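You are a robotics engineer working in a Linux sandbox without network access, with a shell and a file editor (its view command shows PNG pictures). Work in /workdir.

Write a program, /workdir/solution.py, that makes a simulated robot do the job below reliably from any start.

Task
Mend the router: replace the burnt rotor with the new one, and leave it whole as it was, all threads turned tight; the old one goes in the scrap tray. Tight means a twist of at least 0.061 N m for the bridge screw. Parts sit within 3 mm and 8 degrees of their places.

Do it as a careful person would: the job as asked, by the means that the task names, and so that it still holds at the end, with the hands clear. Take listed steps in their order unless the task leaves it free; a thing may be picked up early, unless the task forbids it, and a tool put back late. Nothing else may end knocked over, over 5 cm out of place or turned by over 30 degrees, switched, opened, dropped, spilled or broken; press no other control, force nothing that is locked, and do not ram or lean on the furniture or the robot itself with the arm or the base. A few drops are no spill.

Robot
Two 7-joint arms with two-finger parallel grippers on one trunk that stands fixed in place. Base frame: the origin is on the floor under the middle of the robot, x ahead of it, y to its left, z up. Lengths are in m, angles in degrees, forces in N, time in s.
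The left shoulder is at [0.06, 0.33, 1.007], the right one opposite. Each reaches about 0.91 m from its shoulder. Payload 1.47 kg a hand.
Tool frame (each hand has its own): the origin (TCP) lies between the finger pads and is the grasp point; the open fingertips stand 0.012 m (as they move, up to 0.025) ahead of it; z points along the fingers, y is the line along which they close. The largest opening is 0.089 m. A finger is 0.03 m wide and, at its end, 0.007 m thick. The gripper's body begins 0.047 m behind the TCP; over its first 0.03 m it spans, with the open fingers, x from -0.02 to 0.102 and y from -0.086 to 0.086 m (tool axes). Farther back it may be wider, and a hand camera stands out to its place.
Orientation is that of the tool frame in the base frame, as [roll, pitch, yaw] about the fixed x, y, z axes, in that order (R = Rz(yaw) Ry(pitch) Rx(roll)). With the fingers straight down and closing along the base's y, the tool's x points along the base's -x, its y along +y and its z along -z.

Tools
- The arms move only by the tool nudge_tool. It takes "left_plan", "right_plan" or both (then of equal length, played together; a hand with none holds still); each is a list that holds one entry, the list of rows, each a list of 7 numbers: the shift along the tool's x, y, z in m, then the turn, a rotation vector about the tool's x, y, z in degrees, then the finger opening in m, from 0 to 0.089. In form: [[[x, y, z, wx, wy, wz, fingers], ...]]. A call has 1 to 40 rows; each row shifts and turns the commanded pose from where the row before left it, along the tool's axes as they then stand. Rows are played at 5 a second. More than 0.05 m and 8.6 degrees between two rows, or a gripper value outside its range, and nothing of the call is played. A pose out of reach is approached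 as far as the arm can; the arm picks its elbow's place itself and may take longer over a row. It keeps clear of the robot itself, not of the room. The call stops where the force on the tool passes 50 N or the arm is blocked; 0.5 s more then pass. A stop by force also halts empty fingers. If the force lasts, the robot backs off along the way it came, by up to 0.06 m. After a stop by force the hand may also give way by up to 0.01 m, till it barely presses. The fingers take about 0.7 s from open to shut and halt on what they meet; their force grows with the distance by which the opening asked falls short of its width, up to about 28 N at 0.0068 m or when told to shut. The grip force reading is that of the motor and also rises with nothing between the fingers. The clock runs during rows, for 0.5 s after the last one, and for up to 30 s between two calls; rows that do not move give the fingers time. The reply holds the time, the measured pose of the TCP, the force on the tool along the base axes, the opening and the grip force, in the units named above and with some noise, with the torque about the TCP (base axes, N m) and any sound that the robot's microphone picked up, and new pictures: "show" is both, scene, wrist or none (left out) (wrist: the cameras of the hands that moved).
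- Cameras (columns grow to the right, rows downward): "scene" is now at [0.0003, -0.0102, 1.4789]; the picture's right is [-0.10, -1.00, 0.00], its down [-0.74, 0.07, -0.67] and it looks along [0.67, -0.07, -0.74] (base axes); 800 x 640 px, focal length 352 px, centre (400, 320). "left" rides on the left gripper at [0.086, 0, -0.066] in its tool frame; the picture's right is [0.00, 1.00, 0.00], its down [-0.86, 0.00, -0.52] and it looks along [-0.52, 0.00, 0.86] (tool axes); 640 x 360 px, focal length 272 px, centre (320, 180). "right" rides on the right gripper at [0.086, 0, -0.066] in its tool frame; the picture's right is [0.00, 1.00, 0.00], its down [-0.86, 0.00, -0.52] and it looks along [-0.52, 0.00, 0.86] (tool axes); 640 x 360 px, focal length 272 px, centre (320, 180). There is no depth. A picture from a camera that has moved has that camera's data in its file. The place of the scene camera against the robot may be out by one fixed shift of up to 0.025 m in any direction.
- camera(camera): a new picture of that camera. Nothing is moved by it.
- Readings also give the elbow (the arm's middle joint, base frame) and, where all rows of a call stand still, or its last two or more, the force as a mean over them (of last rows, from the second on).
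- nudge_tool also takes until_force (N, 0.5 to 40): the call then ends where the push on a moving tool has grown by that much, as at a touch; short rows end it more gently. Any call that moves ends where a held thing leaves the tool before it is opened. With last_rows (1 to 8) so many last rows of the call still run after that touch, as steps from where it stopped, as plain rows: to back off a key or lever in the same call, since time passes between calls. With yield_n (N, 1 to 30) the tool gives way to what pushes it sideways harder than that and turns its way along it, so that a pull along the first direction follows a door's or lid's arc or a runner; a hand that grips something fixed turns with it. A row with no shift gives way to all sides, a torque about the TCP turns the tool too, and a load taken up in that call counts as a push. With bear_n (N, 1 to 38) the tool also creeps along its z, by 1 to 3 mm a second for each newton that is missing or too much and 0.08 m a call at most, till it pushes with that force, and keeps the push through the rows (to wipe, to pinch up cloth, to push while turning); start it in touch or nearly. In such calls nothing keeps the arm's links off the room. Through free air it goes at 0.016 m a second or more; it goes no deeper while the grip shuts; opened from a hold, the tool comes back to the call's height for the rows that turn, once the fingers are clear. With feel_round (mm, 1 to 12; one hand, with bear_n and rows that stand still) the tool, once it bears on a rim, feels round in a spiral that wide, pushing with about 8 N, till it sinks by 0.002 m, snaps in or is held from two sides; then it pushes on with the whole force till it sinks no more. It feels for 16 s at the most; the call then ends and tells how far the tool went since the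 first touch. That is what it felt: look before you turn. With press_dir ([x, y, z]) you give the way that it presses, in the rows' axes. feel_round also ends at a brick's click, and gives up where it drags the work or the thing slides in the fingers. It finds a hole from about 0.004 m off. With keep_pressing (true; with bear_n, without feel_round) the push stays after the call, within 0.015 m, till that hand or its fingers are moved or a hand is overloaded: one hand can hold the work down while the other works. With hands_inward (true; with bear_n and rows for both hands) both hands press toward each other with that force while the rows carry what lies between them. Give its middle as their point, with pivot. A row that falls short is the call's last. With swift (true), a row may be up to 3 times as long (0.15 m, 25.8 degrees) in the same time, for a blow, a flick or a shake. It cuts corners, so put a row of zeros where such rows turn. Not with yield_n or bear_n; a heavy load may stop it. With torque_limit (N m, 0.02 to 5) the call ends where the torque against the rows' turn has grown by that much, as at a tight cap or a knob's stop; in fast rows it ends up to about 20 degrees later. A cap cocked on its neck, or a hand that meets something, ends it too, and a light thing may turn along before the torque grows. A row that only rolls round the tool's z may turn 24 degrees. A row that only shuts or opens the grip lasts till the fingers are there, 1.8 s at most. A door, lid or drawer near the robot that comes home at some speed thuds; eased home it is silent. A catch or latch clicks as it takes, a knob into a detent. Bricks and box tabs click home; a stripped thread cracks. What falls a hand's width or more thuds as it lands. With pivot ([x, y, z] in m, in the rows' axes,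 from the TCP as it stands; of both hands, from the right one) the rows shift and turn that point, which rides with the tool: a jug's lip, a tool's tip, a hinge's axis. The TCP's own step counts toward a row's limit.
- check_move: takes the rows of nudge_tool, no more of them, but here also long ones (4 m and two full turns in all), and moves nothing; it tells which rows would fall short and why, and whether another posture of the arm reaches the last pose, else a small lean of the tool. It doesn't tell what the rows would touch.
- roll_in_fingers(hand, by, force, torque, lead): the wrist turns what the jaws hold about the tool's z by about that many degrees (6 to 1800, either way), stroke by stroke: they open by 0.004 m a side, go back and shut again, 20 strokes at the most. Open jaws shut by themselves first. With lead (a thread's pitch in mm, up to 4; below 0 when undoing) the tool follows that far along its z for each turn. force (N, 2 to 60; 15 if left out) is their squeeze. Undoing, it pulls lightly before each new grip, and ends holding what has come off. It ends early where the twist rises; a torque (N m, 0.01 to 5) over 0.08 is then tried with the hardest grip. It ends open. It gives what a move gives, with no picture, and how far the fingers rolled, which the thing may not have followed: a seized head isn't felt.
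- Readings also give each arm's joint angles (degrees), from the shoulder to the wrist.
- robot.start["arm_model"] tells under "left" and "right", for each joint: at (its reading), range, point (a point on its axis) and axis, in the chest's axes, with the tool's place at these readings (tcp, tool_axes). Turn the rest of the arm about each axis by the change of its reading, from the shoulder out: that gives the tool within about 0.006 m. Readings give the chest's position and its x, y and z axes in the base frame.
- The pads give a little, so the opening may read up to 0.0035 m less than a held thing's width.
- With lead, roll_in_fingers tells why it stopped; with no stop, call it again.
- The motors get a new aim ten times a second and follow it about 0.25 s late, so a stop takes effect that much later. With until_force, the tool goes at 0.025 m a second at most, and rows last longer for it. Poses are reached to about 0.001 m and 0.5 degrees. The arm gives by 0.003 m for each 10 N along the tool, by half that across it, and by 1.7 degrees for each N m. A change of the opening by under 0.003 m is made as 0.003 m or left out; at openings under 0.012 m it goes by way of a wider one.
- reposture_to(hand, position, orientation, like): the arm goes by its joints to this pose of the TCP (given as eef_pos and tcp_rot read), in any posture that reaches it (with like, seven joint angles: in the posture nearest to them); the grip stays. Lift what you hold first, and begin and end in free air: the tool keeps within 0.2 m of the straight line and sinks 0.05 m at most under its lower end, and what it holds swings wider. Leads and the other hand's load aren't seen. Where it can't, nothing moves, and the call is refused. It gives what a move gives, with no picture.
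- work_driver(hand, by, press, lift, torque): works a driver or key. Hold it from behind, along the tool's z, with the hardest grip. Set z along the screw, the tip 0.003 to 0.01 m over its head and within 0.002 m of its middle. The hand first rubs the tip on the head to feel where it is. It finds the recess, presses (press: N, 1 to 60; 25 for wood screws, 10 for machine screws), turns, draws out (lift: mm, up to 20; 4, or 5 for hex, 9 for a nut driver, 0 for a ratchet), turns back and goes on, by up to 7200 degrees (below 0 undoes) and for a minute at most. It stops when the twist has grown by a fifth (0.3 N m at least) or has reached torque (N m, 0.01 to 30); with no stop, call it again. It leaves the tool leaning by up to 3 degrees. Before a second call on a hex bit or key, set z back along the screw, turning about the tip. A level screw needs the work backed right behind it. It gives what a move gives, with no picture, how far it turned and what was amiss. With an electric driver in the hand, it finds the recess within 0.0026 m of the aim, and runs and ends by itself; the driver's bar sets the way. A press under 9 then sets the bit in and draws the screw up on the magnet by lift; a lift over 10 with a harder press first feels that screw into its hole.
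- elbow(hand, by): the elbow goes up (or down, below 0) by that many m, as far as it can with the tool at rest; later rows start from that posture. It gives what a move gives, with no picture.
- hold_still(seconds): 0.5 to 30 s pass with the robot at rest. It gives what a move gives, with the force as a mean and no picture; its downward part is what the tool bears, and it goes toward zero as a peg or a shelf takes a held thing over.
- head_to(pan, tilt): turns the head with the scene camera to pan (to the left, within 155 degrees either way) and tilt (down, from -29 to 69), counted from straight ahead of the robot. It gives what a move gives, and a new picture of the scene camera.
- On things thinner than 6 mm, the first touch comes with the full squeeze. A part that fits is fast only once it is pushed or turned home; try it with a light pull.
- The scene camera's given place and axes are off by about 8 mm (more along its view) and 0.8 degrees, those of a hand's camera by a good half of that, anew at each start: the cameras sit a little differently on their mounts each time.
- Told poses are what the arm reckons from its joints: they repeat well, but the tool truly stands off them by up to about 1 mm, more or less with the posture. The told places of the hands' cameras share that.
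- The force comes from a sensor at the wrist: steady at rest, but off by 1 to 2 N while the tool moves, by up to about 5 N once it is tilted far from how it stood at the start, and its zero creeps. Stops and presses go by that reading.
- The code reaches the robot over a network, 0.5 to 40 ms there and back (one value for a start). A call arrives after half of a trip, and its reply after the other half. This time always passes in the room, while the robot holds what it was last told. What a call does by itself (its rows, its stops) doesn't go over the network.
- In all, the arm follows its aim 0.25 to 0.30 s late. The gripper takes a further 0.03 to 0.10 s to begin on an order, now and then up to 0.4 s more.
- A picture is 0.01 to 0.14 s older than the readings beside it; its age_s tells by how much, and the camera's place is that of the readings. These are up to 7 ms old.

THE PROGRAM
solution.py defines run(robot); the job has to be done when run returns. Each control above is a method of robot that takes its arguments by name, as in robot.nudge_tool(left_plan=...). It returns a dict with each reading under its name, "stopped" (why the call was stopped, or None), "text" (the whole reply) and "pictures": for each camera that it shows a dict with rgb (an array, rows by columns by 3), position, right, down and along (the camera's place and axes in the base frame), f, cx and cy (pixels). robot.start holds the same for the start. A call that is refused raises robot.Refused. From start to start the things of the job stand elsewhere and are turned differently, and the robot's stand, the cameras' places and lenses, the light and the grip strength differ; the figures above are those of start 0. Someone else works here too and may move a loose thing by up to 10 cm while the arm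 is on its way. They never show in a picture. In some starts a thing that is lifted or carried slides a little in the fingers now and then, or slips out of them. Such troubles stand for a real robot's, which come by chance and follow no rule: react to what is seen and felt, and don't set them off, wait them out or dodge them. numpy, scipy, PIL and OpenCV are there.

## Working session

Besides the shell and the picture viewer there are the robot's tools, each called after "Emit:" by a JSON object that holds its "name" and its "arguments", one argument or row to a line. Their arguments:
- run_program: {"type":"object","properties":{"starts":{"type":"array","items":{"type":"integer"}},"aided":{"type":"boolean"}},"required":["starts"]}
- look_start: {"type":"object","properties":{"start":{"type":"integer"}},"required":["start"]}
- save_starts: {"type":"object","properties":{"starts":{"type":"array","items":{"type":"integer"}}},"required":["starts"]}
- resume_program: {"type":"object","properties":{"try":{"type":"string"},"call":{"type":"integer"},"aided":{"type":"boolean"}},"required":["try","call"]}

Start 0 reads:
time_s: 0.0
left_eef_pos: [0.3776, 0.1031, 1.0716]
left_tcp_rot: [180.0, 0.0, -180.0]
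left_force: [0.0, 0.0, 0.0]
left_torque: [0.0, 0.0, 0.0]
left_opening: 0.0887
left_grip_force: 0.1
left_joint angles: [52.9, -17.8, -14.6, 117.3, -4.5, 80.1, -140.3]
left_elbow: [0.0461, 0.3708, 1.3009]
right_eef_pos: [0.3658, -0.1411, 1.1173]
right_tcp_rot: [180.0, 0.0, 180.0]
right_force: [0.0, 0.0, 0.0]
right_torque: [0.0, 0.0, 0.0]
right_opening: 0.0887
right_grip_force: 0.1
right_joint angles: [57.9, -23.9, -19.9, 113.9, -7.9, 88.8, -140.2]
right_elbow: [0.0359, -0.4019, 1.2951]
chest position: [0.0001, 0.0001, 1.007]
chest axes: [[1.0, -0.0002, 0.0], [0.0002, 1.0, 0.0], [0.0, 0.0, 1.0]]
head pan, tilt: [-5.7, 47.8]
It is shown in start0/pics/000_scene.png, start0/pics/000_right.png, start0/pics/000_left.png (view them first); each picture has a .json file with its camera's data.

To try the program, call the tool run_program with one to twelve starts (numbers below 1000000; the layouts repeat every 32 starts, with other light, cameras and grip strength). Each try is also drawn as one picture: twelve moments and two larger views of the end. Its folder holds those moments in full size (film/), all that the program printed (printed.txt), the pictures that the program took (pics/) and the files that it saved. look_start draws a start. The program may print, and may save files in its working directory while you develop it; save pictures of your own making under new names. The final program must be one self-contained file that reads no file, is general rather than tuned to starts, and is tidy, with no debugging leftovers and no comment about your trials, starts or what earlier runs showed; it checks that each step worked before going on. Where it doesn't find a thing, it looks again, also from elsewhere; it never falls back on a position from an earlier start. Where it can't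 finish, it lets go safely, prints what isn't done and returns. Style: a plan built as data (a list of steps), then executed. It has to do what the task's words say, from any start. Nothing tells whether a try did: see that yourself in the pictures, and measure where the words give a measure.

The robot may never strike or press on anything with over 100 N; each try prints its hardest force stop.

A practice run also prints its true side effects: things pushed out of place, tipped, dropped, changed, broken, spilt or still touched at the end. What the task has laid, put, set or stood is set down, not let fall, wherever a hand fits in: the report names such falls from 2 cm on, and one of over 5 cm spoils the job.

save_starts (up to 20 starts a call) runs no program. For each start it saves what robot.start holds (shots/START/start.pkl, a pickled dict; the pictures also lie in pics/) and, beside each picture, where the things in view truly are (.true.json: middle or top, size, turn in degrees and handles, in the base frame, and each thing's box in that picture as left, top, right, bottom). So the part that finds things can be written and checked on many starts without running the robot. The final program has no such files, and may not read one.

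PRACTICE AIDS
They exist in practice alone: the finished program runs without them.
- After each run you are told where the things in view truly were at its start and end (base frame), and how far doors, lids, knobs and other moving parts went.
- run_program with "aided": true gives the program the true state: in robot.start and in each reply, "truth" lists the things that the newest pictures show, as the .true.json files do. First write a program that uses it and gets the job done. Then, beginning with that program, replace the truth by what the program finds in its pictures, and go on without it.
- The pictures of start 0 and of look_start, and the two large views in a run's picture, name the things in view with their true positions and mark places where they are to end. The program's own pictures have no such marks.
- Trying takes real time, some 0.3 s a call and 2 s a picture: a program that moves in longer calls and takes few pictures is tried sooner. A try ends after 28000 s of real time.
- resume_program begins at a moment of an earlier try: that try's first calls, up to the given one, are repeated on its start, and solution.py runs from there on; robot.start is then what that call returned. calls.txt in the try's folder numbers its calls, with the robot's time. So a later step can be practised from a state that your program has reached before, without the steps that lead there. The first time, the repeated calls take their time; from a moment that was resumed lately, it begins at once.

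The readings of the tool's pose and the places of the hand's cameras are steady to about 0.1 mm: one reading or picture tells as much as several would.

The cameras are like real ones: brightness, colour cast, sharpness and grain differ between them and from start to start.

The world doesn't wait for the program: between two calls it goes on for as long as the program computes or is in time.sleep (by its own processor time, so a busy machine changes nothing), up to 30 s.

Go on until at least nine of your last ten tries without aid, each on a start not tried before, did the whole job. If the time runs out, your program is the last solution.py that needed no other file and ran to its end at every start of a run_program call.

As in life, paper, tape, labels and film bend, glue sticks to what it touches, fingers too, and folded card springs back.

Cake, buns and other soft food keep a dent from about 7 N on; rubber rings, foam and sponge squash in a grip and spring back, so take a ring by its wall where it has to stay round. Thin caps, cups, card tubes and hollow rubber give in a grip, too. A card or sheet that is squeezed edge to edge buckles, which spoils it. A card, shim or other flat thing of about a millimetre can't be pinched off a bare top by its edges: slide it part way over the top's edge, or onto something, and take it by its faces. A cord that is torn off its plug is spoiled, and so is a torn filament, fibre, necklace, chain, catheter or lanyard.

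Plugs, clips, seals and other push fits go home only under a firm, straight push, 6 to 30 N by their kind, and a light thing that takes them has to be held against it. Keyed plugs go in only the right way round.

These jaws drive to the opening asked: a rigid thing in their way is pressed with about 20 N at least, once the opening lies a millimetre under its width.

```bash
cd /workdir; ls -laR . | head -50; cat start0/pics/*.json; nproc; free -g; python3 -V
```

```text
.:
total 16
drwxr-xr-x  4 agent agent 4096 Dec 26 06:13 .
drwxr-xr-x 22 root  root  4096 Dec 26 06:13 ..
drwxr-xr-x  2 agent agent 4096 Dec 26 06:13 pics
drwxr-xr-x  3 agent agent 4096 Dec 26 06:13 start0

./pics:
total 8
drwxr-xr-x 2 agent agent 4096 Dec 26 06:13 .
drwxr-xr-x 4 agent agent 4096 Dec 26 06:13 ..

./start0:
total 12
drwxr-xr-x 3 agent agent 4096 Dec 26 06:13 .
drwxr-xr-x 4 agent agent 4096 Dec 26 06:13 ..
drwxr-xr-x 2 agent agent 4096 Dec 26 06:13 pics

./start0/pics:
total 1312
drwxr-xr-x 2 agent agent   4096 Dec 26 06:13 .
drwxr-xr-x 3 agent agent   4096 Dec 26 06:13 ..
-rw-r--r-- 1 agent agent    189 Jan  1  1970 000_left.json
-rw-r--r-- 1 agent agent 252758 Jan  1  1970 000_left.png
-rw-r--r-- 1 agent agent    193 Jan  1  1970 000_right.json
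-rw-r--r-- 1 agent agent 323731 Jan  1  1970 000_right.png
-rw-r--r-- 1 agent agent    200 Jan  1  1970 000_scene.json
-rw-r--r-- 1 agent agent 737344 Jan  1  1970 000_scene.png
{"position": [0.291, 0.1027, 1.1382], "right": [0.0006, 1.0, 0.0005], "down": [0.856, -0.0009, 0.517], "along": [0.517, 0.0001, -0.856], "f": 272.5, "cx": 320.0, "cy": 180.0, "age_s": 0.13}{"position": [0.2785, -0.1408, 1.1841], "right": [0.0004, 1.0, 0.0007], "down": [0.856, -0.0006, 0.5169], "along": [0.5169, 0.0004, -0.856], "f": 272.5, "cx": 320.0, "cy": 180.0, "age_s": 0.11}{"position": [0.0003, -0.0102, 1.4789], "right": [-0.0991, -0.9951, 0.0], "down": [-0.7371, 0.0734, -0.6718], "along": [0.6685, -0.0666, -0.7408], "f": 352.4, "cx": 400.0, "cy": 320.0, "age_s": 0.127}2
               total        used        free      shared  buff/cache   available
Mem:               3           0           3           0           0           3
Swap:              0           0           0
Python 3.13.15
```

View /workdir/start0/pics/000_scene.png

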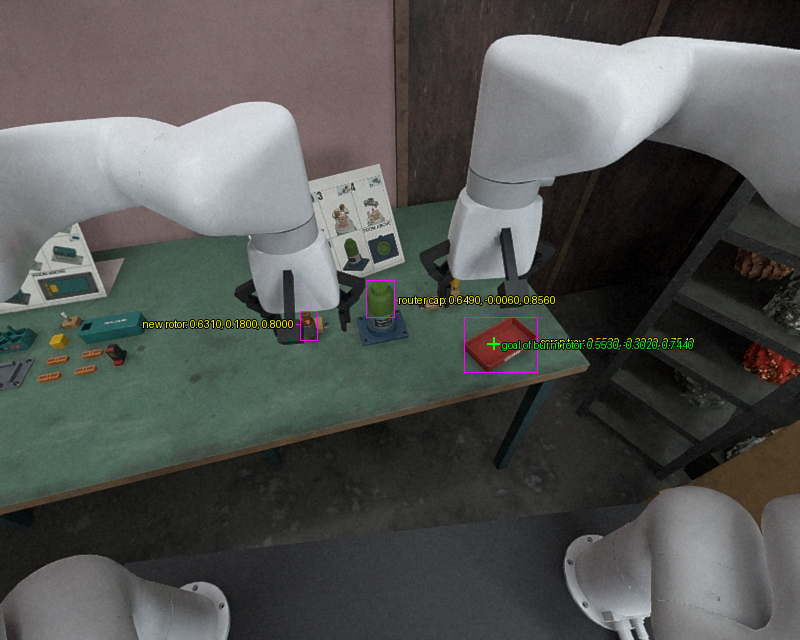

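View /workdir/start0/pics/000_right.png

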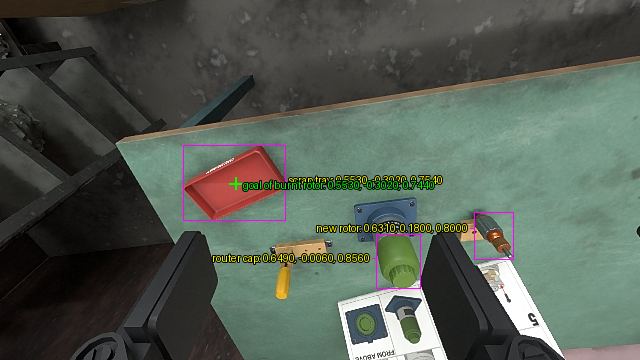

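View /workdir/start0/pics/000_left.png

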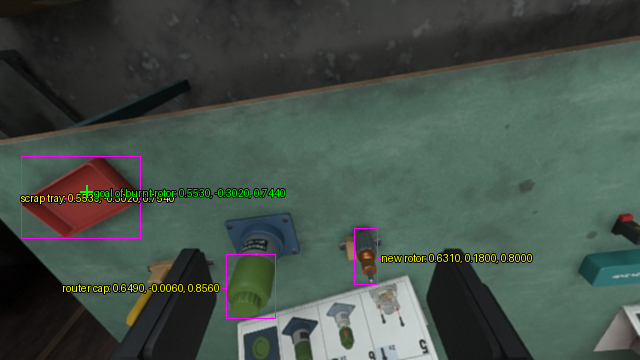

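Emit:
{"name": "save_starts", "arguments": {
  "starts": [0,1,2,3,4,5,6,7,8,9,10,11,12,13,14,15]
}}

```text
shots/0: start.pkl, pics/000_scene.true.json, pics/000_right.true.json, pics/000_left.true.json
shots/1: start.pkl, pics/000_scene.true.json, pics/000_right.true.json, pics/000_left.true.json
shots/2: start.pkl, pics/000_scene.true.json, pics/000_right.true.json, pics/000_left.true.json
shots/3: start.pkl, pics/000_scene.true.json, pics/000_right.true.json, pics/000_left.true.json
shots/4: start.pkl, pics/000_scene.true.json, pics/000_right.true.json, pics/000_left.true.json
shots/5: start.pkl, pics/000_scene.true.json, pics/000_right.true.json, pics/000_left.true.json
shots/6: start.pkl, pics/000_scene.true.json, pics/000_right.true.json, pics/000_left.true.json
shots/7: start.pkl, pics/000_scene.true.json, pics/000_right.true.json, pics/000_left.true.json
shots/8: start.pkl, pics/000_scene.true.json, pics/000_right.true.json, pics/000_left.true.json
shots/9: start.pkl, pics/000_scene.true.json, pics/000_right.true.json, pics/000_left.true.json
shots/10: start.pkl, pics/000_scene.true.json, pics/000_right.true.json, pics/000_left.true.json
shots/11: start.pkl, pics/000_scene.true.json, pics/000_right.true.json, pics/000_left.true.json
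shots/12: start.pkl, pics/000_scene.true.json, pics/000_right.true.json, pics/000_left.true.json
shots/13: start.pkl, pics/000_scene.true.json, pics/000_right.true.json, pics/000_left.true.json
shots/14: start.pkl, pics/000_scene.true.json, pics/000_right.true.json, pics/000_left.true.json
shots/15: start.pkl, pics/000_scene.true.json, pics/000_right.true.json, pics/000_left.true.json
```

Emit:
{"name": "save_starts", "arguments": {
  "starts": [16,17,18,19,20,21,22,23,24,25,26,27,28,29,30,31]
}}

```text
shots/16: start.pkl, pics/000_scene.true.json, pics/000_right.true.json, pics/000_left.true.json
shots/17: start.pkl, pics/000_scene.true.json, pics/000_right.true.json, pics/000_left.true.json
shots/18: start.pkl, pics/000_scene.true.json, pics/000_right.true.json, pics/000_left.true.json
shots/19: start.pkl, pics/000_scene.true.json, pics/000_right.true.json, pics/000_left.true.json
shots/20: start.pkl, pics/000_scene.true.json, pics/000_right.true.json, pics/000_left.true.json
shots/21: start.pkl, pics/000_scene.true.json, pics/000_right.true.json, pics/000_left.true.json
shots/22: start.pkl, pics/000_scene.true.json, pics/000_right.true.json, pics/000_left.true.json
shots/23: start.pkl, pics/000_scene.true.json, pics/000_right.true.json, pics/000_left.true.json
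shots/24: start.pkl, pics/000_scene.true.json, pics/000_right.true.json, pics/000_left.true.json
shots/25: start.pkl, pics/000_scene.true.json, pics/000_right.true.json, pics/000_left.true.json
shots/26: start.pkl, pics/000_scene.true.json, pics/000_right.true.json, pics/000_left.true.json
shots/27: start.pkl, pics/000_scene.true.json, pics/000_right.true.json, pics/000_left.true.json
shots/28: start.pkl, pics/000_scene.true.json, pics/000_right.true.json, pics/000_left.true.json
shots/29: start.pkl, pics/000_scene.true.json, pics/000_right.true.json, pics/000_left.true.json
shots/30: start.pkl, pics/000_scene.true.json, pics/000_right.true.json, pics/000_left.true.json
shots/31: start.pkl, pics/000_scene.true.json, pics/000_right.true.json, pics/000_left.true.json
```

```bash
cd /workdir; ls -R shots/0; for f in shots/0/pics/*.true.json; do echo $f; cat $f; echo; done; python3 -c "
import pickle
s=pickle.load(open('shots/0/start.pkl','rb'))
for k,v in s.items():
    if k=='pictures':
        for c,p in v.items(): print(c,{a:(b if a!='rgb' else b.shape) for a,b in p.items()})
    else: print(k,':',v)
"; pip list 2>/dev/null
```

```text
shots/0:
pics
start.pkl

shots/0/pics:
000_left.json
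000_left.png
000_left.true.json
000_right.json
000_right.png
000_right.true.json
000_scene.json
000_scene.png
000_scene.true.json
shots/0/pics/000_left.true.json
{"time_s": 0.0, "things": [{"name": "new rotor", "centre": [0.631, 0.18, 0.8], "size": [0.035, 0.035, 0.12], "yaw": 177.0, "tilt": 0, "foot_top_z": [0.74, 0.86], "box": [354, 228, 377, 284]}, {"name": "router cap", "centre": [0.649, -0.006, 0.856], "size": [0.066, 0.066, 0.076], "yaw": -81.0, "tilt": 0, "foot_top_z": [0.818, 0.894], "box": [226, 254, 275, 318]}, {"name": "scrap tray inside", "top": [0.553, -0.302, 0.744], "size": [0.16, 0.08], "yaw": -63.0}, {"name": "scrap tray", "centre": [0.553, -0.302, 0.754], "size": [0.17, 0.09, 0.028], "yaw": -63.0, "tilt": 0, "foot_top_z": [0.74, 0.768], "box": [21, 156, 140, 238]}]}
shots/0/pics/000_right.true.json
{"time_s": 0.0, "things": [{"name": "new rotor", "centre": [0.631, 0.18, 0.8], "size": [0.035, 0.035, 0.12], "yaw": 177.0, "tilt": 0, "foot_top_z": [0.74, 0.86], "box": [474, 212, 513, 259]}, {"name": "router cap", "centre": [0.649, -0.006, 0.856], "size": [0.066, 0.066, 0.076], "yaw": -81.0, "tilt": 0, "foot_top_z": [0.818, 0.894], "box": [376, 234, 420, 288]}, {"name": "scrap tray inside", "top": [0.553, -0.302, 0.744], "size": [0.16, 0.08], "yaw": -63.0}, {"name": "scrap tray", "centre": [0.553, -0.302, 0.754], "size": [0.17, 0.09, 0.028], "yaw": -63.0, "tilt": 0, "foot_top_z": [0.74, 0.768], "box": [183, 145, 285, 220]}]}
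shots/0/pics/000_scene.true.json
{"time_s": 0.0, "things": [{"name": "new rotor", "centre": [0.631, 0.18, 0.8], "size": [0.035, 0.035, 0.12], "yaw": 177.0, "tilt": 0, "foot_top_z": [0.74, 0.86], "box": [300, 311, 317, 340]}, {"name": "router cap", "centre": [0.649, -0.006, 0.856], "size": [0.066, 0.066, 0.076], "yaw": -81.0, "tilt": 0, "foot_top_z": [0.818, 0.894], "box": [366, 280, 394, 317]}, {"name": "scrap tray inside", "top": [0.553, -0.302, 0.744], "size": [0.16, 0.08], "yaw": -63.0}, {"name": "scrap tray", "centre": [0.553, -0.302, 0.754], "size": [0.17, 0.09, 0.028], "yaw": -63.0, "tilt": 0, "foot_top_z": [0.74, 0.768], "box": [464, 317, 537, 372]}]}
stopped : None
text : time_s: 0.0
left_eef_pos: [0.3776, 0.1031, 1.0716]
left_tcp_rot: [180.0, 0.0, -180.0]
left_force: [0.0, 0.0, 0.0]
left_torque: [0.0, 0.0, 0.0]
left_opening: 0.0887
left_grip_force: 0.1
left_joint angles: [52.9, -17.8, -14.6, 117.3, -4.5, 80.1, -140.3]
left_elbow: [0.0461, 0.3708, 1.3009]
right_eef_pos: [0.3658, -0.1411, 1.1173]
right_tcp_rot: [180.0, 0.0, 180.0]
right_force: [0.0, 0.0, 0.0]
right_torque: [0.0, 0.0, 0.0]
right_opening: 0.0887
right_grip_force: 0.1
right_joint angles: [57.9, -23.9, -19.9, 113.9, -7.9, 88.8, -140.2]
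right_elbow: [0.0359, -0.4019, 1.2951]
chest position: [0.0001, 0.0001, 1.007]
chest axes: [[1.0, -0.0002, 0.0], [0.0002, 1.0, 0.0], [0.0, 0.0, 1.0]]
head pan, tilt: [-5.7, 47.8]
time_s : 0.0
left_eef_pos : [0.3776, 0.1031, 1.0716]
left_tcp_rot : [180.0, 0.0, -180.0]
left_force : [0.0, 0.0, 0.0]
left_torque : [0.0, 0.0, 0.0]
left_opening : 0.0887
left_grip_force : 0.1
left_joint angles : [52.9, -17.8, -14.6, 117.3, -4.5, 80.1, -140.3]
left_elbow : [0.0461, 0.3708, 1.3009]
right_eef_pos : [0.3658, -0.1411, 1.1173]
right_tcp_rot : [180.0, 0.0, 180.0]
right_force : [0.0, 0.0, 0.0]
right_torque : [0.0, 0.0, 0.0]
right_opening : 0.0887
right_grip_force : 0.1
right_joint angles : [57.9, -23.9, -19.9, 113.9, -7.9, 88.8, -140.2]
right_elbow : [0.0359, -0.4019, 1.2951]
chest position : [0.0001, 0.0001, 1.007]
chest axes : [[1.0, -0.0002, 0.0], [0.0002, 1.0, 0.0], [0.0, 0.0, 1.0]]
head pan, tilt : [-5.7, 47.8]
scene {'position': array([ 3.0000e-04, -1.0200e-02,  1.4789e+00]), 'right': array([-0.0991, -0.9951,  0.    ]), 'down': array([-0.7371,  0.0734, -0.6718]), 'along': array([ 0.6685, -0.0666, -0.7408]), 'f': 352.4, 'cx': 400.0, 'cy': 320.0, 'age_s': 0.127, 'rgb': (640, 800, 3)}
right {'position': array([ 0.2785, -0.1408,  1.1841]), 'right': array([4.e-04, 1.e+00, 7.e-04]), 'down': array([ 8.560e-01, -6.000e-04,  5.169e-01]), 'along': array([ 5.169e-01,  4.000e-04, -8.560e-01]), 'f': 272.5, 'cx': 320.0, 'cy': 180.0, 'age_s': 0.11, 'rgb': (360, 640, 3)}
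left {'position': array([0.291 , 0.1027, 1.1382]), 'right': array([6.e-04, 1.e+00, 5.e-04]), 'down': array([ 0.856 , -0.0009,  0.517 ]), 'along': array([ 5.17e-01,  1.00e-04, -8.56e-01]), 'f': 272.5, 'cx': 320.0, 'cy': 180.0, 'age_s': 0.13, 'rgb': (360, 640, 3)}
arm_model : {'left': {'at': [52.89, -17.85, -14.64, 117.26, -4.51, 80.09, -140.3], 'range': [[-175.0, 175.0], [-116.0, 118.0], [-175.0, 175.0], [-3.0, 181.0], [-175.0, 175.0], [-95.0, 178.0], [-175.0, 175.0]], 'point': [[0.06, 0.33, 0.0], [0.06, 0.33, 0.0], [0.0058, 0.4016, 0.2789], [0.0456, 0.3711, 0.2945], [0.3193, 0.1517, 0.3115], [0.3193, 0.1517, 0.3115], [0.3777, 0.1032, 0.2145]], 'axis': [[0.0, 0.0, -1.0], [0.7975, 0.6033, 0.0], [0.1849, -0.2444, -0.9519], [0.6265, 0.7756, -0.0775], [-0.7578, 0.6293, 0.1724], [0.6389, 0.7693, 0.0], [0.0003, -0.0002, 1.0]], 'slides': [False, False, False, False, False, False, False], 'tcp': [0.3776, 0.1032, 0.0647], 'tool_axes': [[-1.0, 0.0001, 0.0003], [0.0001, 1.0, 0.0002], [-0.0003, 0.0002, -1.0]]}, 'right': {'at': [57.85, -23.88, -19.85, 113.87, -7.87, 88.75, -140.23], 'range': [[-175.0, 175.0], [-116.0, 118.0], [-175.0, 175.0], [-3.0, 181.0], [-175.0, 175.0], [-95.0, 178.0], [-175.0, 175.0]], 'point': [[0.06, -0.33, 0.0], [0.06, -0.33, 0.0], [-0.0031, -0.4304, 0.2679], [0.036, -0.4017, 0.2879], [0.3074, -0.1898, 0.3572], [0.3074, -0.1898, 0.3572], [0.3658, -0.1412, 0.2602]], 'axis': [[0.0, 0.0, 1.0], [-0.8467, 0.5321, 0.0], [-0.2154, -0.3427, 0.9144], [-0.6311, 0.7634, 0.1375], [0.7686, 0.6394, -0.0218], [-0.6395, 0.7688, 0.0006], [-0.0004, 0.0005, -1.0]], 'slides': [False, False, False, False, False, False, False], 'tcp': [0.3657, -0.1411, 0.1104], 'tool_axes': [[-1.0, 0.0003, 0.0004], [0.0003, 1.0, 0.0005], [-0.0004, 0.0005, -1.0]]}}
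```

```bash
cd /workdir; python3 -c "
import pickle,json,glob
for i in range(32):
    s=pickle.load(open(f'shots/{i}/start.pkl','rb'))
    T={}
    for f in glob.glob(f'shots/{i}/pics/*.true.json'):
        for t in json.load(open(f))['things']: T[t['name']]=t
    print(i,s['left_eef_pos'],s['right_eef_pos'],s['head pan, tilt'],s['chest position'], s['pictures']['left']['f'],s['pictures']['scene']['f'])
    for n,t in sorted(T.items()):
        print('    ',n,t.get('centre',t.get('top')),t['size'],t['yaw'],t.get('foot_top_z'))
"; python3 -c "import cv2,scipy,numpy;print(cv2.__version__,scipy.__version__,numpy.__version__)"; python3 -c "import matplotlib"; which gcc g++
```

```text
0 [0.3776, 0.1031, 1.0716] [0.3658, -0.1411, 1.1173] [-5.7, 47.8] [0.0001, 0.0001, 1.007] 272.5 352.4
     new rotor [0.631, 0.18, 0.8] [0.035, 0.035, 0.12] 177.0 [0.74, 0.86]
     router cap [0.649, -0.006, 0.856] [0.066, 0.066, 0.076] -81.0 [0.818, 0.894]
     scrap tray [0.553, -0.302, 0.754] [0.17, 0.09, 0.028] -63.0 [0.74, 0.768]
     scrap tray inside [0.553, -0.302, 0.744] [0.16, 0.08] -63.0 None
1 [0.3698, 0.1284, 1.1697] [0.3717, -0.1227, 1.0964] [-4.0, 49.7] [-0.0001, -0.0001, 1.0071] 272.5 314.6
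     hex screwdriver [0.682, -0.166, 0.808] [0.026, 0.026, 0.108] -81.0 [0.754, 0.862]
     new rotor [0.499, 0.035, 0.8] [0.035, 0.035, 0.12] 152.0 [0.74, 0.86]
     router cap [0.599, 0.044, 0.856] [0.066, 0.066, 0.076] -81.0 [0.818, 0.894]
     scrap tray [0.529, -0.123, 0.754] [0.17, 0.09, 0.028] -73.0 [0.74, 0.768]
     scrap tray inside [0.529, -0.123, 0.744] [0.16, 0.08] -73.0 None
2 [0.3747, 0.1135, 1.1701] [0.3707, -0.1254, 1.1217] [-11.5, 47.7] [0.0, -0.0, 1.007] 272.5 346.6
     new rotor [0.758, 0.012, 0.8] [0.035, 0.035, 0.12] -115.0 [0.74, 0.86]
     router cap [0.649, 0.044, 0.856] [0.066, 0.066, 0.076] -81.0 [0.818, 0.894]
     scrap tray [0.586, -0.231, 0.754] [0.17, 0.09, 0.028] -47.0 [0.74, 0.768]
     scrap tray inside [0.586, -0.231, 0.744] [0.16, 0.08] -47.0 None
3 [0.4026, 0.2279, 1.0733] [0.3865, -0.0608, 1.1706] [1.8, 46.9] [0.0001, 0.0001, 1.0071] 272.5 311.8
     new rotor [0.762, 0.309, 0.8] [0.035, 0.035, 0.12] -72.0 [0.74, 0.86]
     router cap [0.699, 0.144, 0.856] [0.066, 0.066, 0.076] -81.0 [0.818, 0.894]
     scrap tray inside [0.576, -0.153, 0.744] [0.16, 0.08] -77.0 None
4 [0.3796, 0.2644, 1.111] [0.3823, -0.0808, 1.0718] [-0.8, 35.5] [0.0001, -0.0002, 1.0071] 272.5 301.1
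     new rotor [0.699, 0.368, 0.8] [0.035, 0.035, 0.12] -123.0 [0.74, 0.86]
     router cap [0.699, 0.144, 0.856] [0.066, 0.066, 0.076] -81.0 [0.818, 0.894]
     scrap tray [0.621, -0.109, 0.754] [0.17, 0.09, 0.028] -71.0 [0.74, 0.768]
     scrap tray inside [0.621, -0.109, 0.744] [0.16, 0.08] -71.0 None
5 [0.3773, 0.1038, 1.1547] [0.3438, -0.1888, 1.1549] [-13.5, 51.7] [0.0, 0.0, 1.0071] 272.5 361.4
     hex screwdriver [0.632, -0.215, 0.808] [0.026, 0.026, 0.108] -81.0 [0.754, 0.862]
     new rotor [0.662, -0.008, 0.8] [0.035, 0.035, 0.12] -144.0 [0.74, 0.86]
     router cap [0.549, -0.006, 0.856] [0.066, 0.066, 0.076] -81.0 [0.818, 0.894]
     scrap tray [0.466, -0.197, 0.754] [0.17, 0.09, 0.028] -111.0 [0.74, 0.768]
     scrap tray inside [0.466, -0.197, 0.744] [0.16, 0.08] -111.0 None
6 [0.3744, 0.1153, 1.1193] [0.3593, -0.1553, 1.1264] [1.1, 50.1] [-0.0001, -0.0, 1.0071] 272.5 393.0
     new rotor [0.582, 0.232, 0.8] [0.035, 0.035, 0.12] -122.0 [0.74, 0.86]
     router cap [0.649, -0.006, 0.856] [0.066, 0.066, 0.076] -81.0 [0.818, 0.894]
     scrap tray [0.51, -0.213, 0.754] [0.17, 0.09, 0.028] -72.0 [0.74, 0.768]
     scrap tray inside [0.51, -0.213, 0.744] [0.16, 0.08] -72.0 None
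7 [0.4044, 0.2791, 1.0703] [0.3855, -0.068, 1.1062] [0.0, 50.5] [-0.0001, 0.0, 1.0071] 272.5 371.1
     hex screwdriver [0.632, -0.066, 0.808] [0.026, 0.026, 0.108] -81.0 [0.754, 0.862]
     new rotor [0.55, 0.06, 0.8] [0.035, 0.035, 0.12] -15.0 [0.74, 0.86]
     router cap [0.549, 0.144, 0.856] [0.066, 0.066, 0.076] -81.0 [0.818, 0.894]
     scrap tray [0.532, -0.13, 0.754] [0.17, 0.09, 0.028] -73.0 [0.74, 0.768]
     scrap tray inside [0.532, -0.13, 0.744] [0.16, 0.08] -73.0 None
8 [0.3313, 0.2089, 1.1396] [0.3747, -0.1141, 1.1411] [4.9, 50.6] [0.0001, 0.0001, 1.007] 272.5 402.2
     hex screwdriver [0.632, -0.116, 0.808] [0.026, 0.026, 0.108] -81.0 [0.754, 0.862]
     new rotor [0.658, 0.302, 0.8] [0.035, 0.035, 0.12] 69.0 [0.74, 0.86]
     router cap [0.549, 0.094, 0.856] [0.066, 0.066, 0.076] -81.0 [0.818, 0.894]
     scrap tray [0.499, -0.195, 0.754] [0.17, 0.09, 0.028] -76.0 [0.74, 0.768]
     scrap tray inside [0.499, -0.195, 0.744] [0.16, 0.08] -76.0 None
9 [0.3602, 0.1545, 1.1625] [0.3482, -0.1786, 1.1511] [-13.4, 44.7] [-0.0, -0.0001, 1.0072] 272.5 353.8
     new rotor [0.574, 0.037, 0.8] [0.035, 0.035, 0.12] -125.0 [0.74, 0.86]
     router cap [0.649, 0.044, 0.856] [0.066, 0.066, 0.076] -81.0 [0.818, 0.894]
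     scrap tray inside [0.592, -0.279, 0.744] [0.16, 0.08] -53.0 None
10 [0.4005, 0.2317, 1.099] [0.376, -0.1105, 1.0896] [6.9, 53.5] [0.0001, -0.0, 1.007] 272.5 368.3
     hex screwdriver [0.632, -0.166, 0.808] [0.026, 0.026, 0.108] -81.0 [0.754, 0.862]
     new rotor [0.453, 0.293, 0.8] [0.035, 0.035, 0.12] -13.0 [0.74, 0.86]
     router cap [0.549, 0.044, 0.856] [0.066, 0.066, 0.076] -81.0 [0.818, 0.894]
     scrap tray [0.467, -0.169, 0.754] [0.17, 0.09, 0.028] -70.0 [0.74, 0.768]
     scrap tray inside [0.467, -0.169, 0.744] [0.16, 0.08] -70.0 None
11 [0.366, 0.1406, 1.1424] [0.3492, -0.178, 1.1167] [-14.2, 48.1] [-0.0, 0.0002, 1.0071] 272.5 320.3
     new rotor [0.555, -0.053, 0.8] [0.035, 0.035, 0.12] 173.0 [0.74, 0.86]
     router cap [0.649, -0.006, 0.856] [0.066, 0.066, 0.076] -81.0 [0.818, 0.894]
     scrap tray inside [0.622, -0.332, 0.744] [0.16, 0.08] -90.0 None
12 [0.3538, 0.1679, 1.1786] [0.3794, -0.0965, 1.093] [-4.0, 47.7] [0.0, 0.0002, 1.007] 272.5 377.9
     hex screwdriver [0.732, -0.115, 0.808] [0.026, 0.026, 0.108] -81.0 [0.754, 0.862]
     new rotor [0.766, 0.285, 0.8] [0.035, 0.035, 0.12] -62.0 [0.74, 0.86]
     router cap [0.649, 0.094, 0.856] [0.066, 0.066, 0.076] -81.0 [0.818, 0.894]
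     scrap tray [0.592, -0.215, 0.754] [0.17, 0.09, 0.028] -54.0 [0.74, 0.768]
     scrap tray inside [0.592, -0.215, 0.744] [0.16, 0.08] -54.0 None
13 [0.3742, 0.1153, 1.1272] [0.3515, -0.1731, 1.1006] [-13.7, 49.9] [0.0001, -0.0001, 1.0068] 272.5 407.7
     new rotor [0.553, 0.067, 0.8] [0.035, 0.035, 0.12] -163.0 [0.74, 0.86]
     router cap [0.649, -0.006, 0.856] [0.066, 0.066, 0.076] -81.0 [0.818, 0.894]
     scrap tray [0.571, -0.226, 0.754] [0.17, 0.09, 0.028] -108.0 [0.74, 0.768]
     scrap tray inside [0.571, -0.226, 0.744] [0.16, 0.08] -108.0 None
14 [0.39, 0.2494, 1.1184] [0.4869, -0.0873, 1.1492] [11.9, 52.3] [0.0, 0.0002, 1.007] 272.5 339.7
     hex screwdriver [0.682, -0.066, 0.808] [0.026, 0.026, 0.108] -81.0 [0.754, 0.862]
     new rotor [0.622, 0.23, 0.8] [0.035, 0.035, 0.12] 4.0 [0.74, 0.86]
     router cap [0.599, 0.144, 0.856] [0.066, 0.066, 0.076] -81.0 [0.818, 0.894]
     scrap tray [0.515, -0.031, 0.754] [0.17, 0.09, 0.028] -48.0 [0.74, 0.768]
     scrap tray inside [0.515, -0.031, 0.744] [0.16, 0.08] -48.0 None
15 [0.3918, 0.246, 1.1081] [0.3841, -0.0747, 1.1247] [-2.1, 53.3] [0.0001, -0.0002, 1.007] 272.5 307.3
     hex screwdriver [0.632, -0.115, 0.808] [0.026, 0.026, 0.108] -81.0 [0.754, 0.862]
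     new rotor [0.48, 0.246, 0.8] [0.035, 0.035, 0.12] 160.0 [0.74, 0.86]
     router cap [0.549, 0.094, 0.856] [0.066, 0.066, 0.076] -81.0 [0.818, 0.894]
     scrap tray [0.463, -0.138, 0.754] [0.17, 0.09, 0.028] -50.0 [0.74, 0.768]
     scrap tray inside [0.463, -0.138, 0.744] [0.16, 0.08] -50.0 None
16 [0.3662, 0.1388, 1.1282] [0.3592, -0.1558, 1.107] [-9.2, 48.2] [0.0, -0.0001, 1.0071] 272.5 321.6
     new rotor [0.775, 0.088, 0.8] [0.035, 0.035, 0.12] -48.0 [0.74, 0.86]
     router cap [0.649, 0.044, 0.856] [0.066, 0.066, 0.076] -81.0 [0.818, 0.894]
     scrap tray [0.549, -0.183, 0.754] [0.17, 0.09, 0.028] -72.0 [0.74, 0.768]
     scrap tray inside [0.549, -0.183, 0.744] [0.16, 0.08] -72.0 None
17 [0.4522, 0.6656, 1.0814] [0.4063, -0.2219, 1.0953] [-0.4, 40.5] [-0.0003, -0.0002, 1.007] 272.5 366.2
     hex screwdriver [0.732, -0.166, 0.808] [0.026, 0.026, 0.108] -81.0 [0.754, 0.862]
     new rotor [0.679, -0.031, 0.8] [0.035, 0.035, 0.12] 107.0 [0.74, 0.86]
     router cap [0.649, 0.044, 0.856] [0.066, 0.066, 0.076] -81.0 [0.818, 0.894]
     scrap tray [0.586, -0.282, 0.754] [0.17, 0.09, 0.028] -101.0 [0.74, 0.768]
     scrap tray inside [0.586, -0.282, 0.744] [0.16, 0.08] -101.0 None
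18 [0.373, 0.1197, 1.1684] [0.3583, -0.1596, 1.158] [-12.7, 59.0] [0.0001, -0.0, 1.0069] 272.5 389.3
     new rotor [0.537, 0.064, 0.8] [0.035, 0.035, 0.12] 91.0 [0.74, 0.86]
     router cap [0.599, -0.006, 0.856] [0.066, 0.066, 0.076] -81.0 [0.818, 0.894]
     scrap tray inside [0.486, -0.323, 0.744] [0.16, 0.08] -75.0 None
19 [0.3694, 0.1304, 1.1584] [0.3483, -0.1793, 1.1712] [-8.7, 45.9] [0.0001, 0.0002, 1.007] 272.5 351.9
     new rotor [0.74, 0.065, 0.8] [0.035, 0.035, 0.12] 47.0 [0.74, 0.86]
     router cap [0.649, 0.044, 0.856] [0.066, 0.066, 0.076] -81.0 [0.818, 0.894]
     scrap tray inside [0.583, -0.256, 0.744] [0.16, 0.08] -84.0 None
20 [0.3582, 0.1586, 1.1014] [0.3444, -0.186, 1.1695] [-13.5, 53.7] [0.0002, 0.0001, 1.0069] 272.5 371.7
     hex screwdriver [0.632, -0.215, 0.808] [0.026, 0.026, 0.108] -81.0 [0.754, 0.862]
     new rotor [0.503, 0.125, 0.8] [0.035, 0.035, 0.12] -173.0 [0.74, 0.86]
     router cap [0.549, -0.006, 0.856] [0.066, 0.066, 0.076] -81.0 [0.818, 0.894]
     scrap tray inside [0.473, -0.278, 0.744] [0.16, 0.08] -89.0 None
21 [0.3614, 0.1512, 1.0969] [0.3973, -0.2368, 1.0949] [-16.4, 52.8] [-0.0, 0.0002, 1.007] 272.5 373.0
     hex screwdriver [0.632, -0.166, 0.808] [0.026, 0.026, 0.108] -81.0 [0.754, 0.862]
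     new rotor [0.509, -0.047, 0.8] [0.035, 0.035, 0.12] 51.0 [0.74, 0.86]
     router cap [0.549, 0.044, 0.856] [0.066, 0.066, 0.076] -81.0 [0.818, 0.894]
     scrap tray [0.478, -0.267, 0.754] [0.17, 0.09, 0.028] -95.0 [0.74, 0.768]
     scrap tray inside [0.478, -0.267, 0.744] [0.16, 0.08] -95.0 None
22 [0.3745, 0.1149, 1.1357] [0.348, -0.1786, 1.1229] [-16.4, 52.1] [-0.0001, 0.0, 1.0071] 272.5 414.7
     hex screwdriver [0.632, -0.265, 0.808] [0.026, 0.026, 0.108] -81.0 [0.754, 0.862]
     new rotor [0.64, -0.047, 0.8] [0.035, 0.035, 0.12] 1.0 [0.74, 0.86]
     router cap [0.549, -0.056, 0.856] [0.066, 0.066, 0.076] -81.0 [0.818, 0.894]
     scrap tray [0.458, -0.229, 0.754] [0.17, 0.09, 0.028] -103.0 [0.74, 0.768]
     scrap tray inside [0.458, -0.229, 0.744] [0.16, 0.08] -103.0 None
23 [0.4155, 0.2042, 1.0698] [0.3601, -0.1532, 1.1243] [-6.7, 49.1] [0.0001, 0.0, 1.0069] 272.5 385.9
     new rotor [0.49, 0.07, 0.8] [0.035, 0.035, 0.12] 67.0 [0.74, 0.86]
     router cap [0.649, 0.044, 0.856] [0.066, 0.066, 0.076] -81.0 [0.818, 0.894]
     scrap tray [0.588, -0.2, 0.754] [0.17, 0.09, 0.028] -71.0 [0.74, 0.768]
     scrap tray inside [0.588, -0.2, 0.744] [0.16, 0.08] -71.0 None
24 [0.3372, 0.1989, 1.1488] [0.3707, -0.1264, 1.1494] [4.7, 52.9] [0.0, -0.0001, 1.007] 272.5 317.1
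     hex screwdriver [0.682, -0.166, 0.808] [0.026, 0.026, 0.108] -81.0 [0.754, 0.862]
     new rotor [0.55, 0.211, 0.8] [0.035, 0.035, 0.12] 84.0 [0.74, 0.86]
     router cap [0.599, 0.044, 0.856] [0.066, 0.066, 0.076] -81.0 [0.818, 0.894]
     scrap tray [0.498, -0.171, 0.754] [0.17, 0.09, 0.028] -43.0 [0.74, 0.768]
     scrap tray inside [0.498, -0.171, 0.744] [0.16, 0.08] -43.0 None
25 [0.3639, 0.1456, 1.1121] [0.3534, -0.1683, 1.1213] [-3.2, 45.6] [-0.0002, -0.0, 1.007] 272.5 411.8
     hex screwdriver [0.682, -0.216, 0.808] [0.026, 0.026, 0.108] -81.0 [0.754, 0.862]
     new rotor [0.49, 0.078, 0.8] [0.035, 0.035, 0.12] -20.0 [0.74, 0.86]
     router cap [0.599, -0.006, 0.856] [0.066, 0.066, 0.076] -81.0 [0.818, 0.894]
     scrap tray [0.529, -0.202, 0.754] [0.17, 0.09, 0.028] -114.0 [0.74, 0.768]
     scrap tray inside [0.529, -0.202, 0.744] [0.16, 0.08] -114.0 None
26 [0.3209, 0.2242, 1.1336] [0.3848, -0.0724, 1.083] [13.5, 52.3] [-0.0, 0.0002, 1.0071] 272.5 398.3
     hex screwdriver [0.632, -0.066, 0.808] [0.026, 0.026, 0.108] -81.0 [0.754, 0.862]
     new rotor [0.631, 0.364, 0.8] [0.035, 0.035, 0.12] 81.0 [0.74, 0.86]
     router cap [0.549, 0.144, 0.856] [0.066, 0.066, 0.076] -81.0 [0.818, 0.894]
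     scrap tray [0.445, -0.061, 0.754] [0.17, 0.09, 0.028] -94.0 [0.74, 0.768]
     scrap tray inside [0.445, -0.061, 0.744] [0.16, 0.08] -94.0 None
27 [0.3551, 0.1657, 1.136] [0.3577, -0.1602, 1.1169] [1.1, 49.9] [-0.0001, -0.0, 1.0069] 272.5 365.9
     new rotor [0.505, 0.153, 0.8] [0.035, 0.035, 0.12] -17.0 [0.74, 0.86]
     router cap [0.649, 0.044, 0.856] [0.066, 0.066, 0.076] -81.0 [0.818, 0.894]
     scrap tray [0.501, -0.116, 0.754] [0.17, 0.09, 0.028] -71.0 [0.74, 0.768]
     scrap tray inside [0.501, -0.116, 0.744] [0.16, 0.08] -71.0 None
28 [0.3647, 0.143, 1.1473] [0.3713, -0.1246, 1.118] [-1.6, 47.4] [-0.0001, 0.0001, 1.0069] 272.5 357.9
     new rotor [0.747, 0.081, 0.8] [0.035, 0.035, 0.12] -144.0 [0.74, 0.86]
     router cap [0.649, 0.044, 0.856] [0.066, 0.066, 0.076] -81.0 [0.818, 0.894]
     scrap tray [0.588, -0.174, 0.754] [0.17, 0.09, 0.028] -93.0 [0.74, 0.768]
     scrap tray inside [0.588, -0.174, 0.744] [0.16, 0.08] -93.0 None
29 [0.3759, 0.1097, 1.1279] [0.4087, -0.2176, 1.0868] [-14.3, 54.8] [-0.0001, -0.0, 1.0068] 272.5 298.4
     hex screwdriver [0.632, -0.216, 0.808] [0.026, 0.026, 0.108] -81.0 [0.754, 0.862]
     new rotor [0.383, 0.048, 0.8] [0.035, 0.035, 0.12] 15.0 [0.74, 0.86]
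     router cap [0.549, -0.006, 0.856] [0.066, 0.066, 0.076] -81.0 [0.818, 0.894]
     scrap tray [0.461, -0.244, 0.754] [0.17, 0.09, 0.028] -95.0 [0.74, 0.768]
     scrap tray inside [0.461, -0.244, 0.744] [0.16, 0.08] -95.0 None
30 [0.3696, 0.1272, 1.127] [0.3573, -0.1607, 1.1037] [-1.3, 39.3] [0.0001, -0.0, 1.007] 272.5 344.3
     new rotor [0.726, 0.05, 0.8] [0.035, 0.035, 0.12] -106.0 [0.74, 0.86]
     router cap [0.649, 0.044, 0.856] [0.066, 0.066, 0.076] -81.0 [0.818, 0.894]
     scrap tray [0.542, -0.228, 0.754] [0.17, 0.09, 0.028] -63.0 [0.74, 0.768]
     scrap tray inside [0.542, -0.228, 0.744] [0.16, 0.08] -63.0 None
31 [0.3523, 0.1715, 1.164] [0.3779, -0.1035, 1.0969] [-2.0, 49.5] [-0.0, -0.0, 1.0069] 272.5 324.5
     hex screwdriver [0.732, -0.116, 0.808] [0.026, 0.026, 0.108] -81.0 [0.754, 0.862]
     new rotor [0.507, 0.116, 0.8] [0.035, 0.035, 0.12] -9.0 [0.74, 0.86]
     router cap [0.649, 0.094, 0.856] [0.066, 0.066, 0.076] -81.0 [0.818, 0.894]
     scrap tray [0.52, -0.081, 0.754] [0.17, 0.09, 0.028] -70.0 [0.74, 0.768]
     scrap tray inside [0.52, -0.081, 0.744] [0.16, 0.08] -70.0 None
4.12.0 1.16.1 2.3.5Traceback (most recent call last):
  File "<string>", line 1, in <module>
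    import matplotlib
ModuleNotFoundError: No module named 'matplotlib'
which: no gcc in (/usr/local/sbin:/usr/local/bin:/usr/sbin:/usr/bin:/sbin:/bin)
which: no g++ in (/usr/local/sbin:/usr/local/bin:/usr/sbin:/usr/bin:/sbin:/bin)
```

```bash
cd /workdir; mkdir -p v; python3 -c "
from PIL import Image
for k in range(2):
  M=Image.new('RGB',(2000,1600))
  for j in range(16):
    i=k*16+j
    im=Image.open(f'shots/{i}/pics/000_scene.png').resize((500,400))
    M.paste(im,(j%4*500,j//4*400))
  M.save(f'v/m{k}.jpg',quality=90)
"
```

```text
(no output)
```

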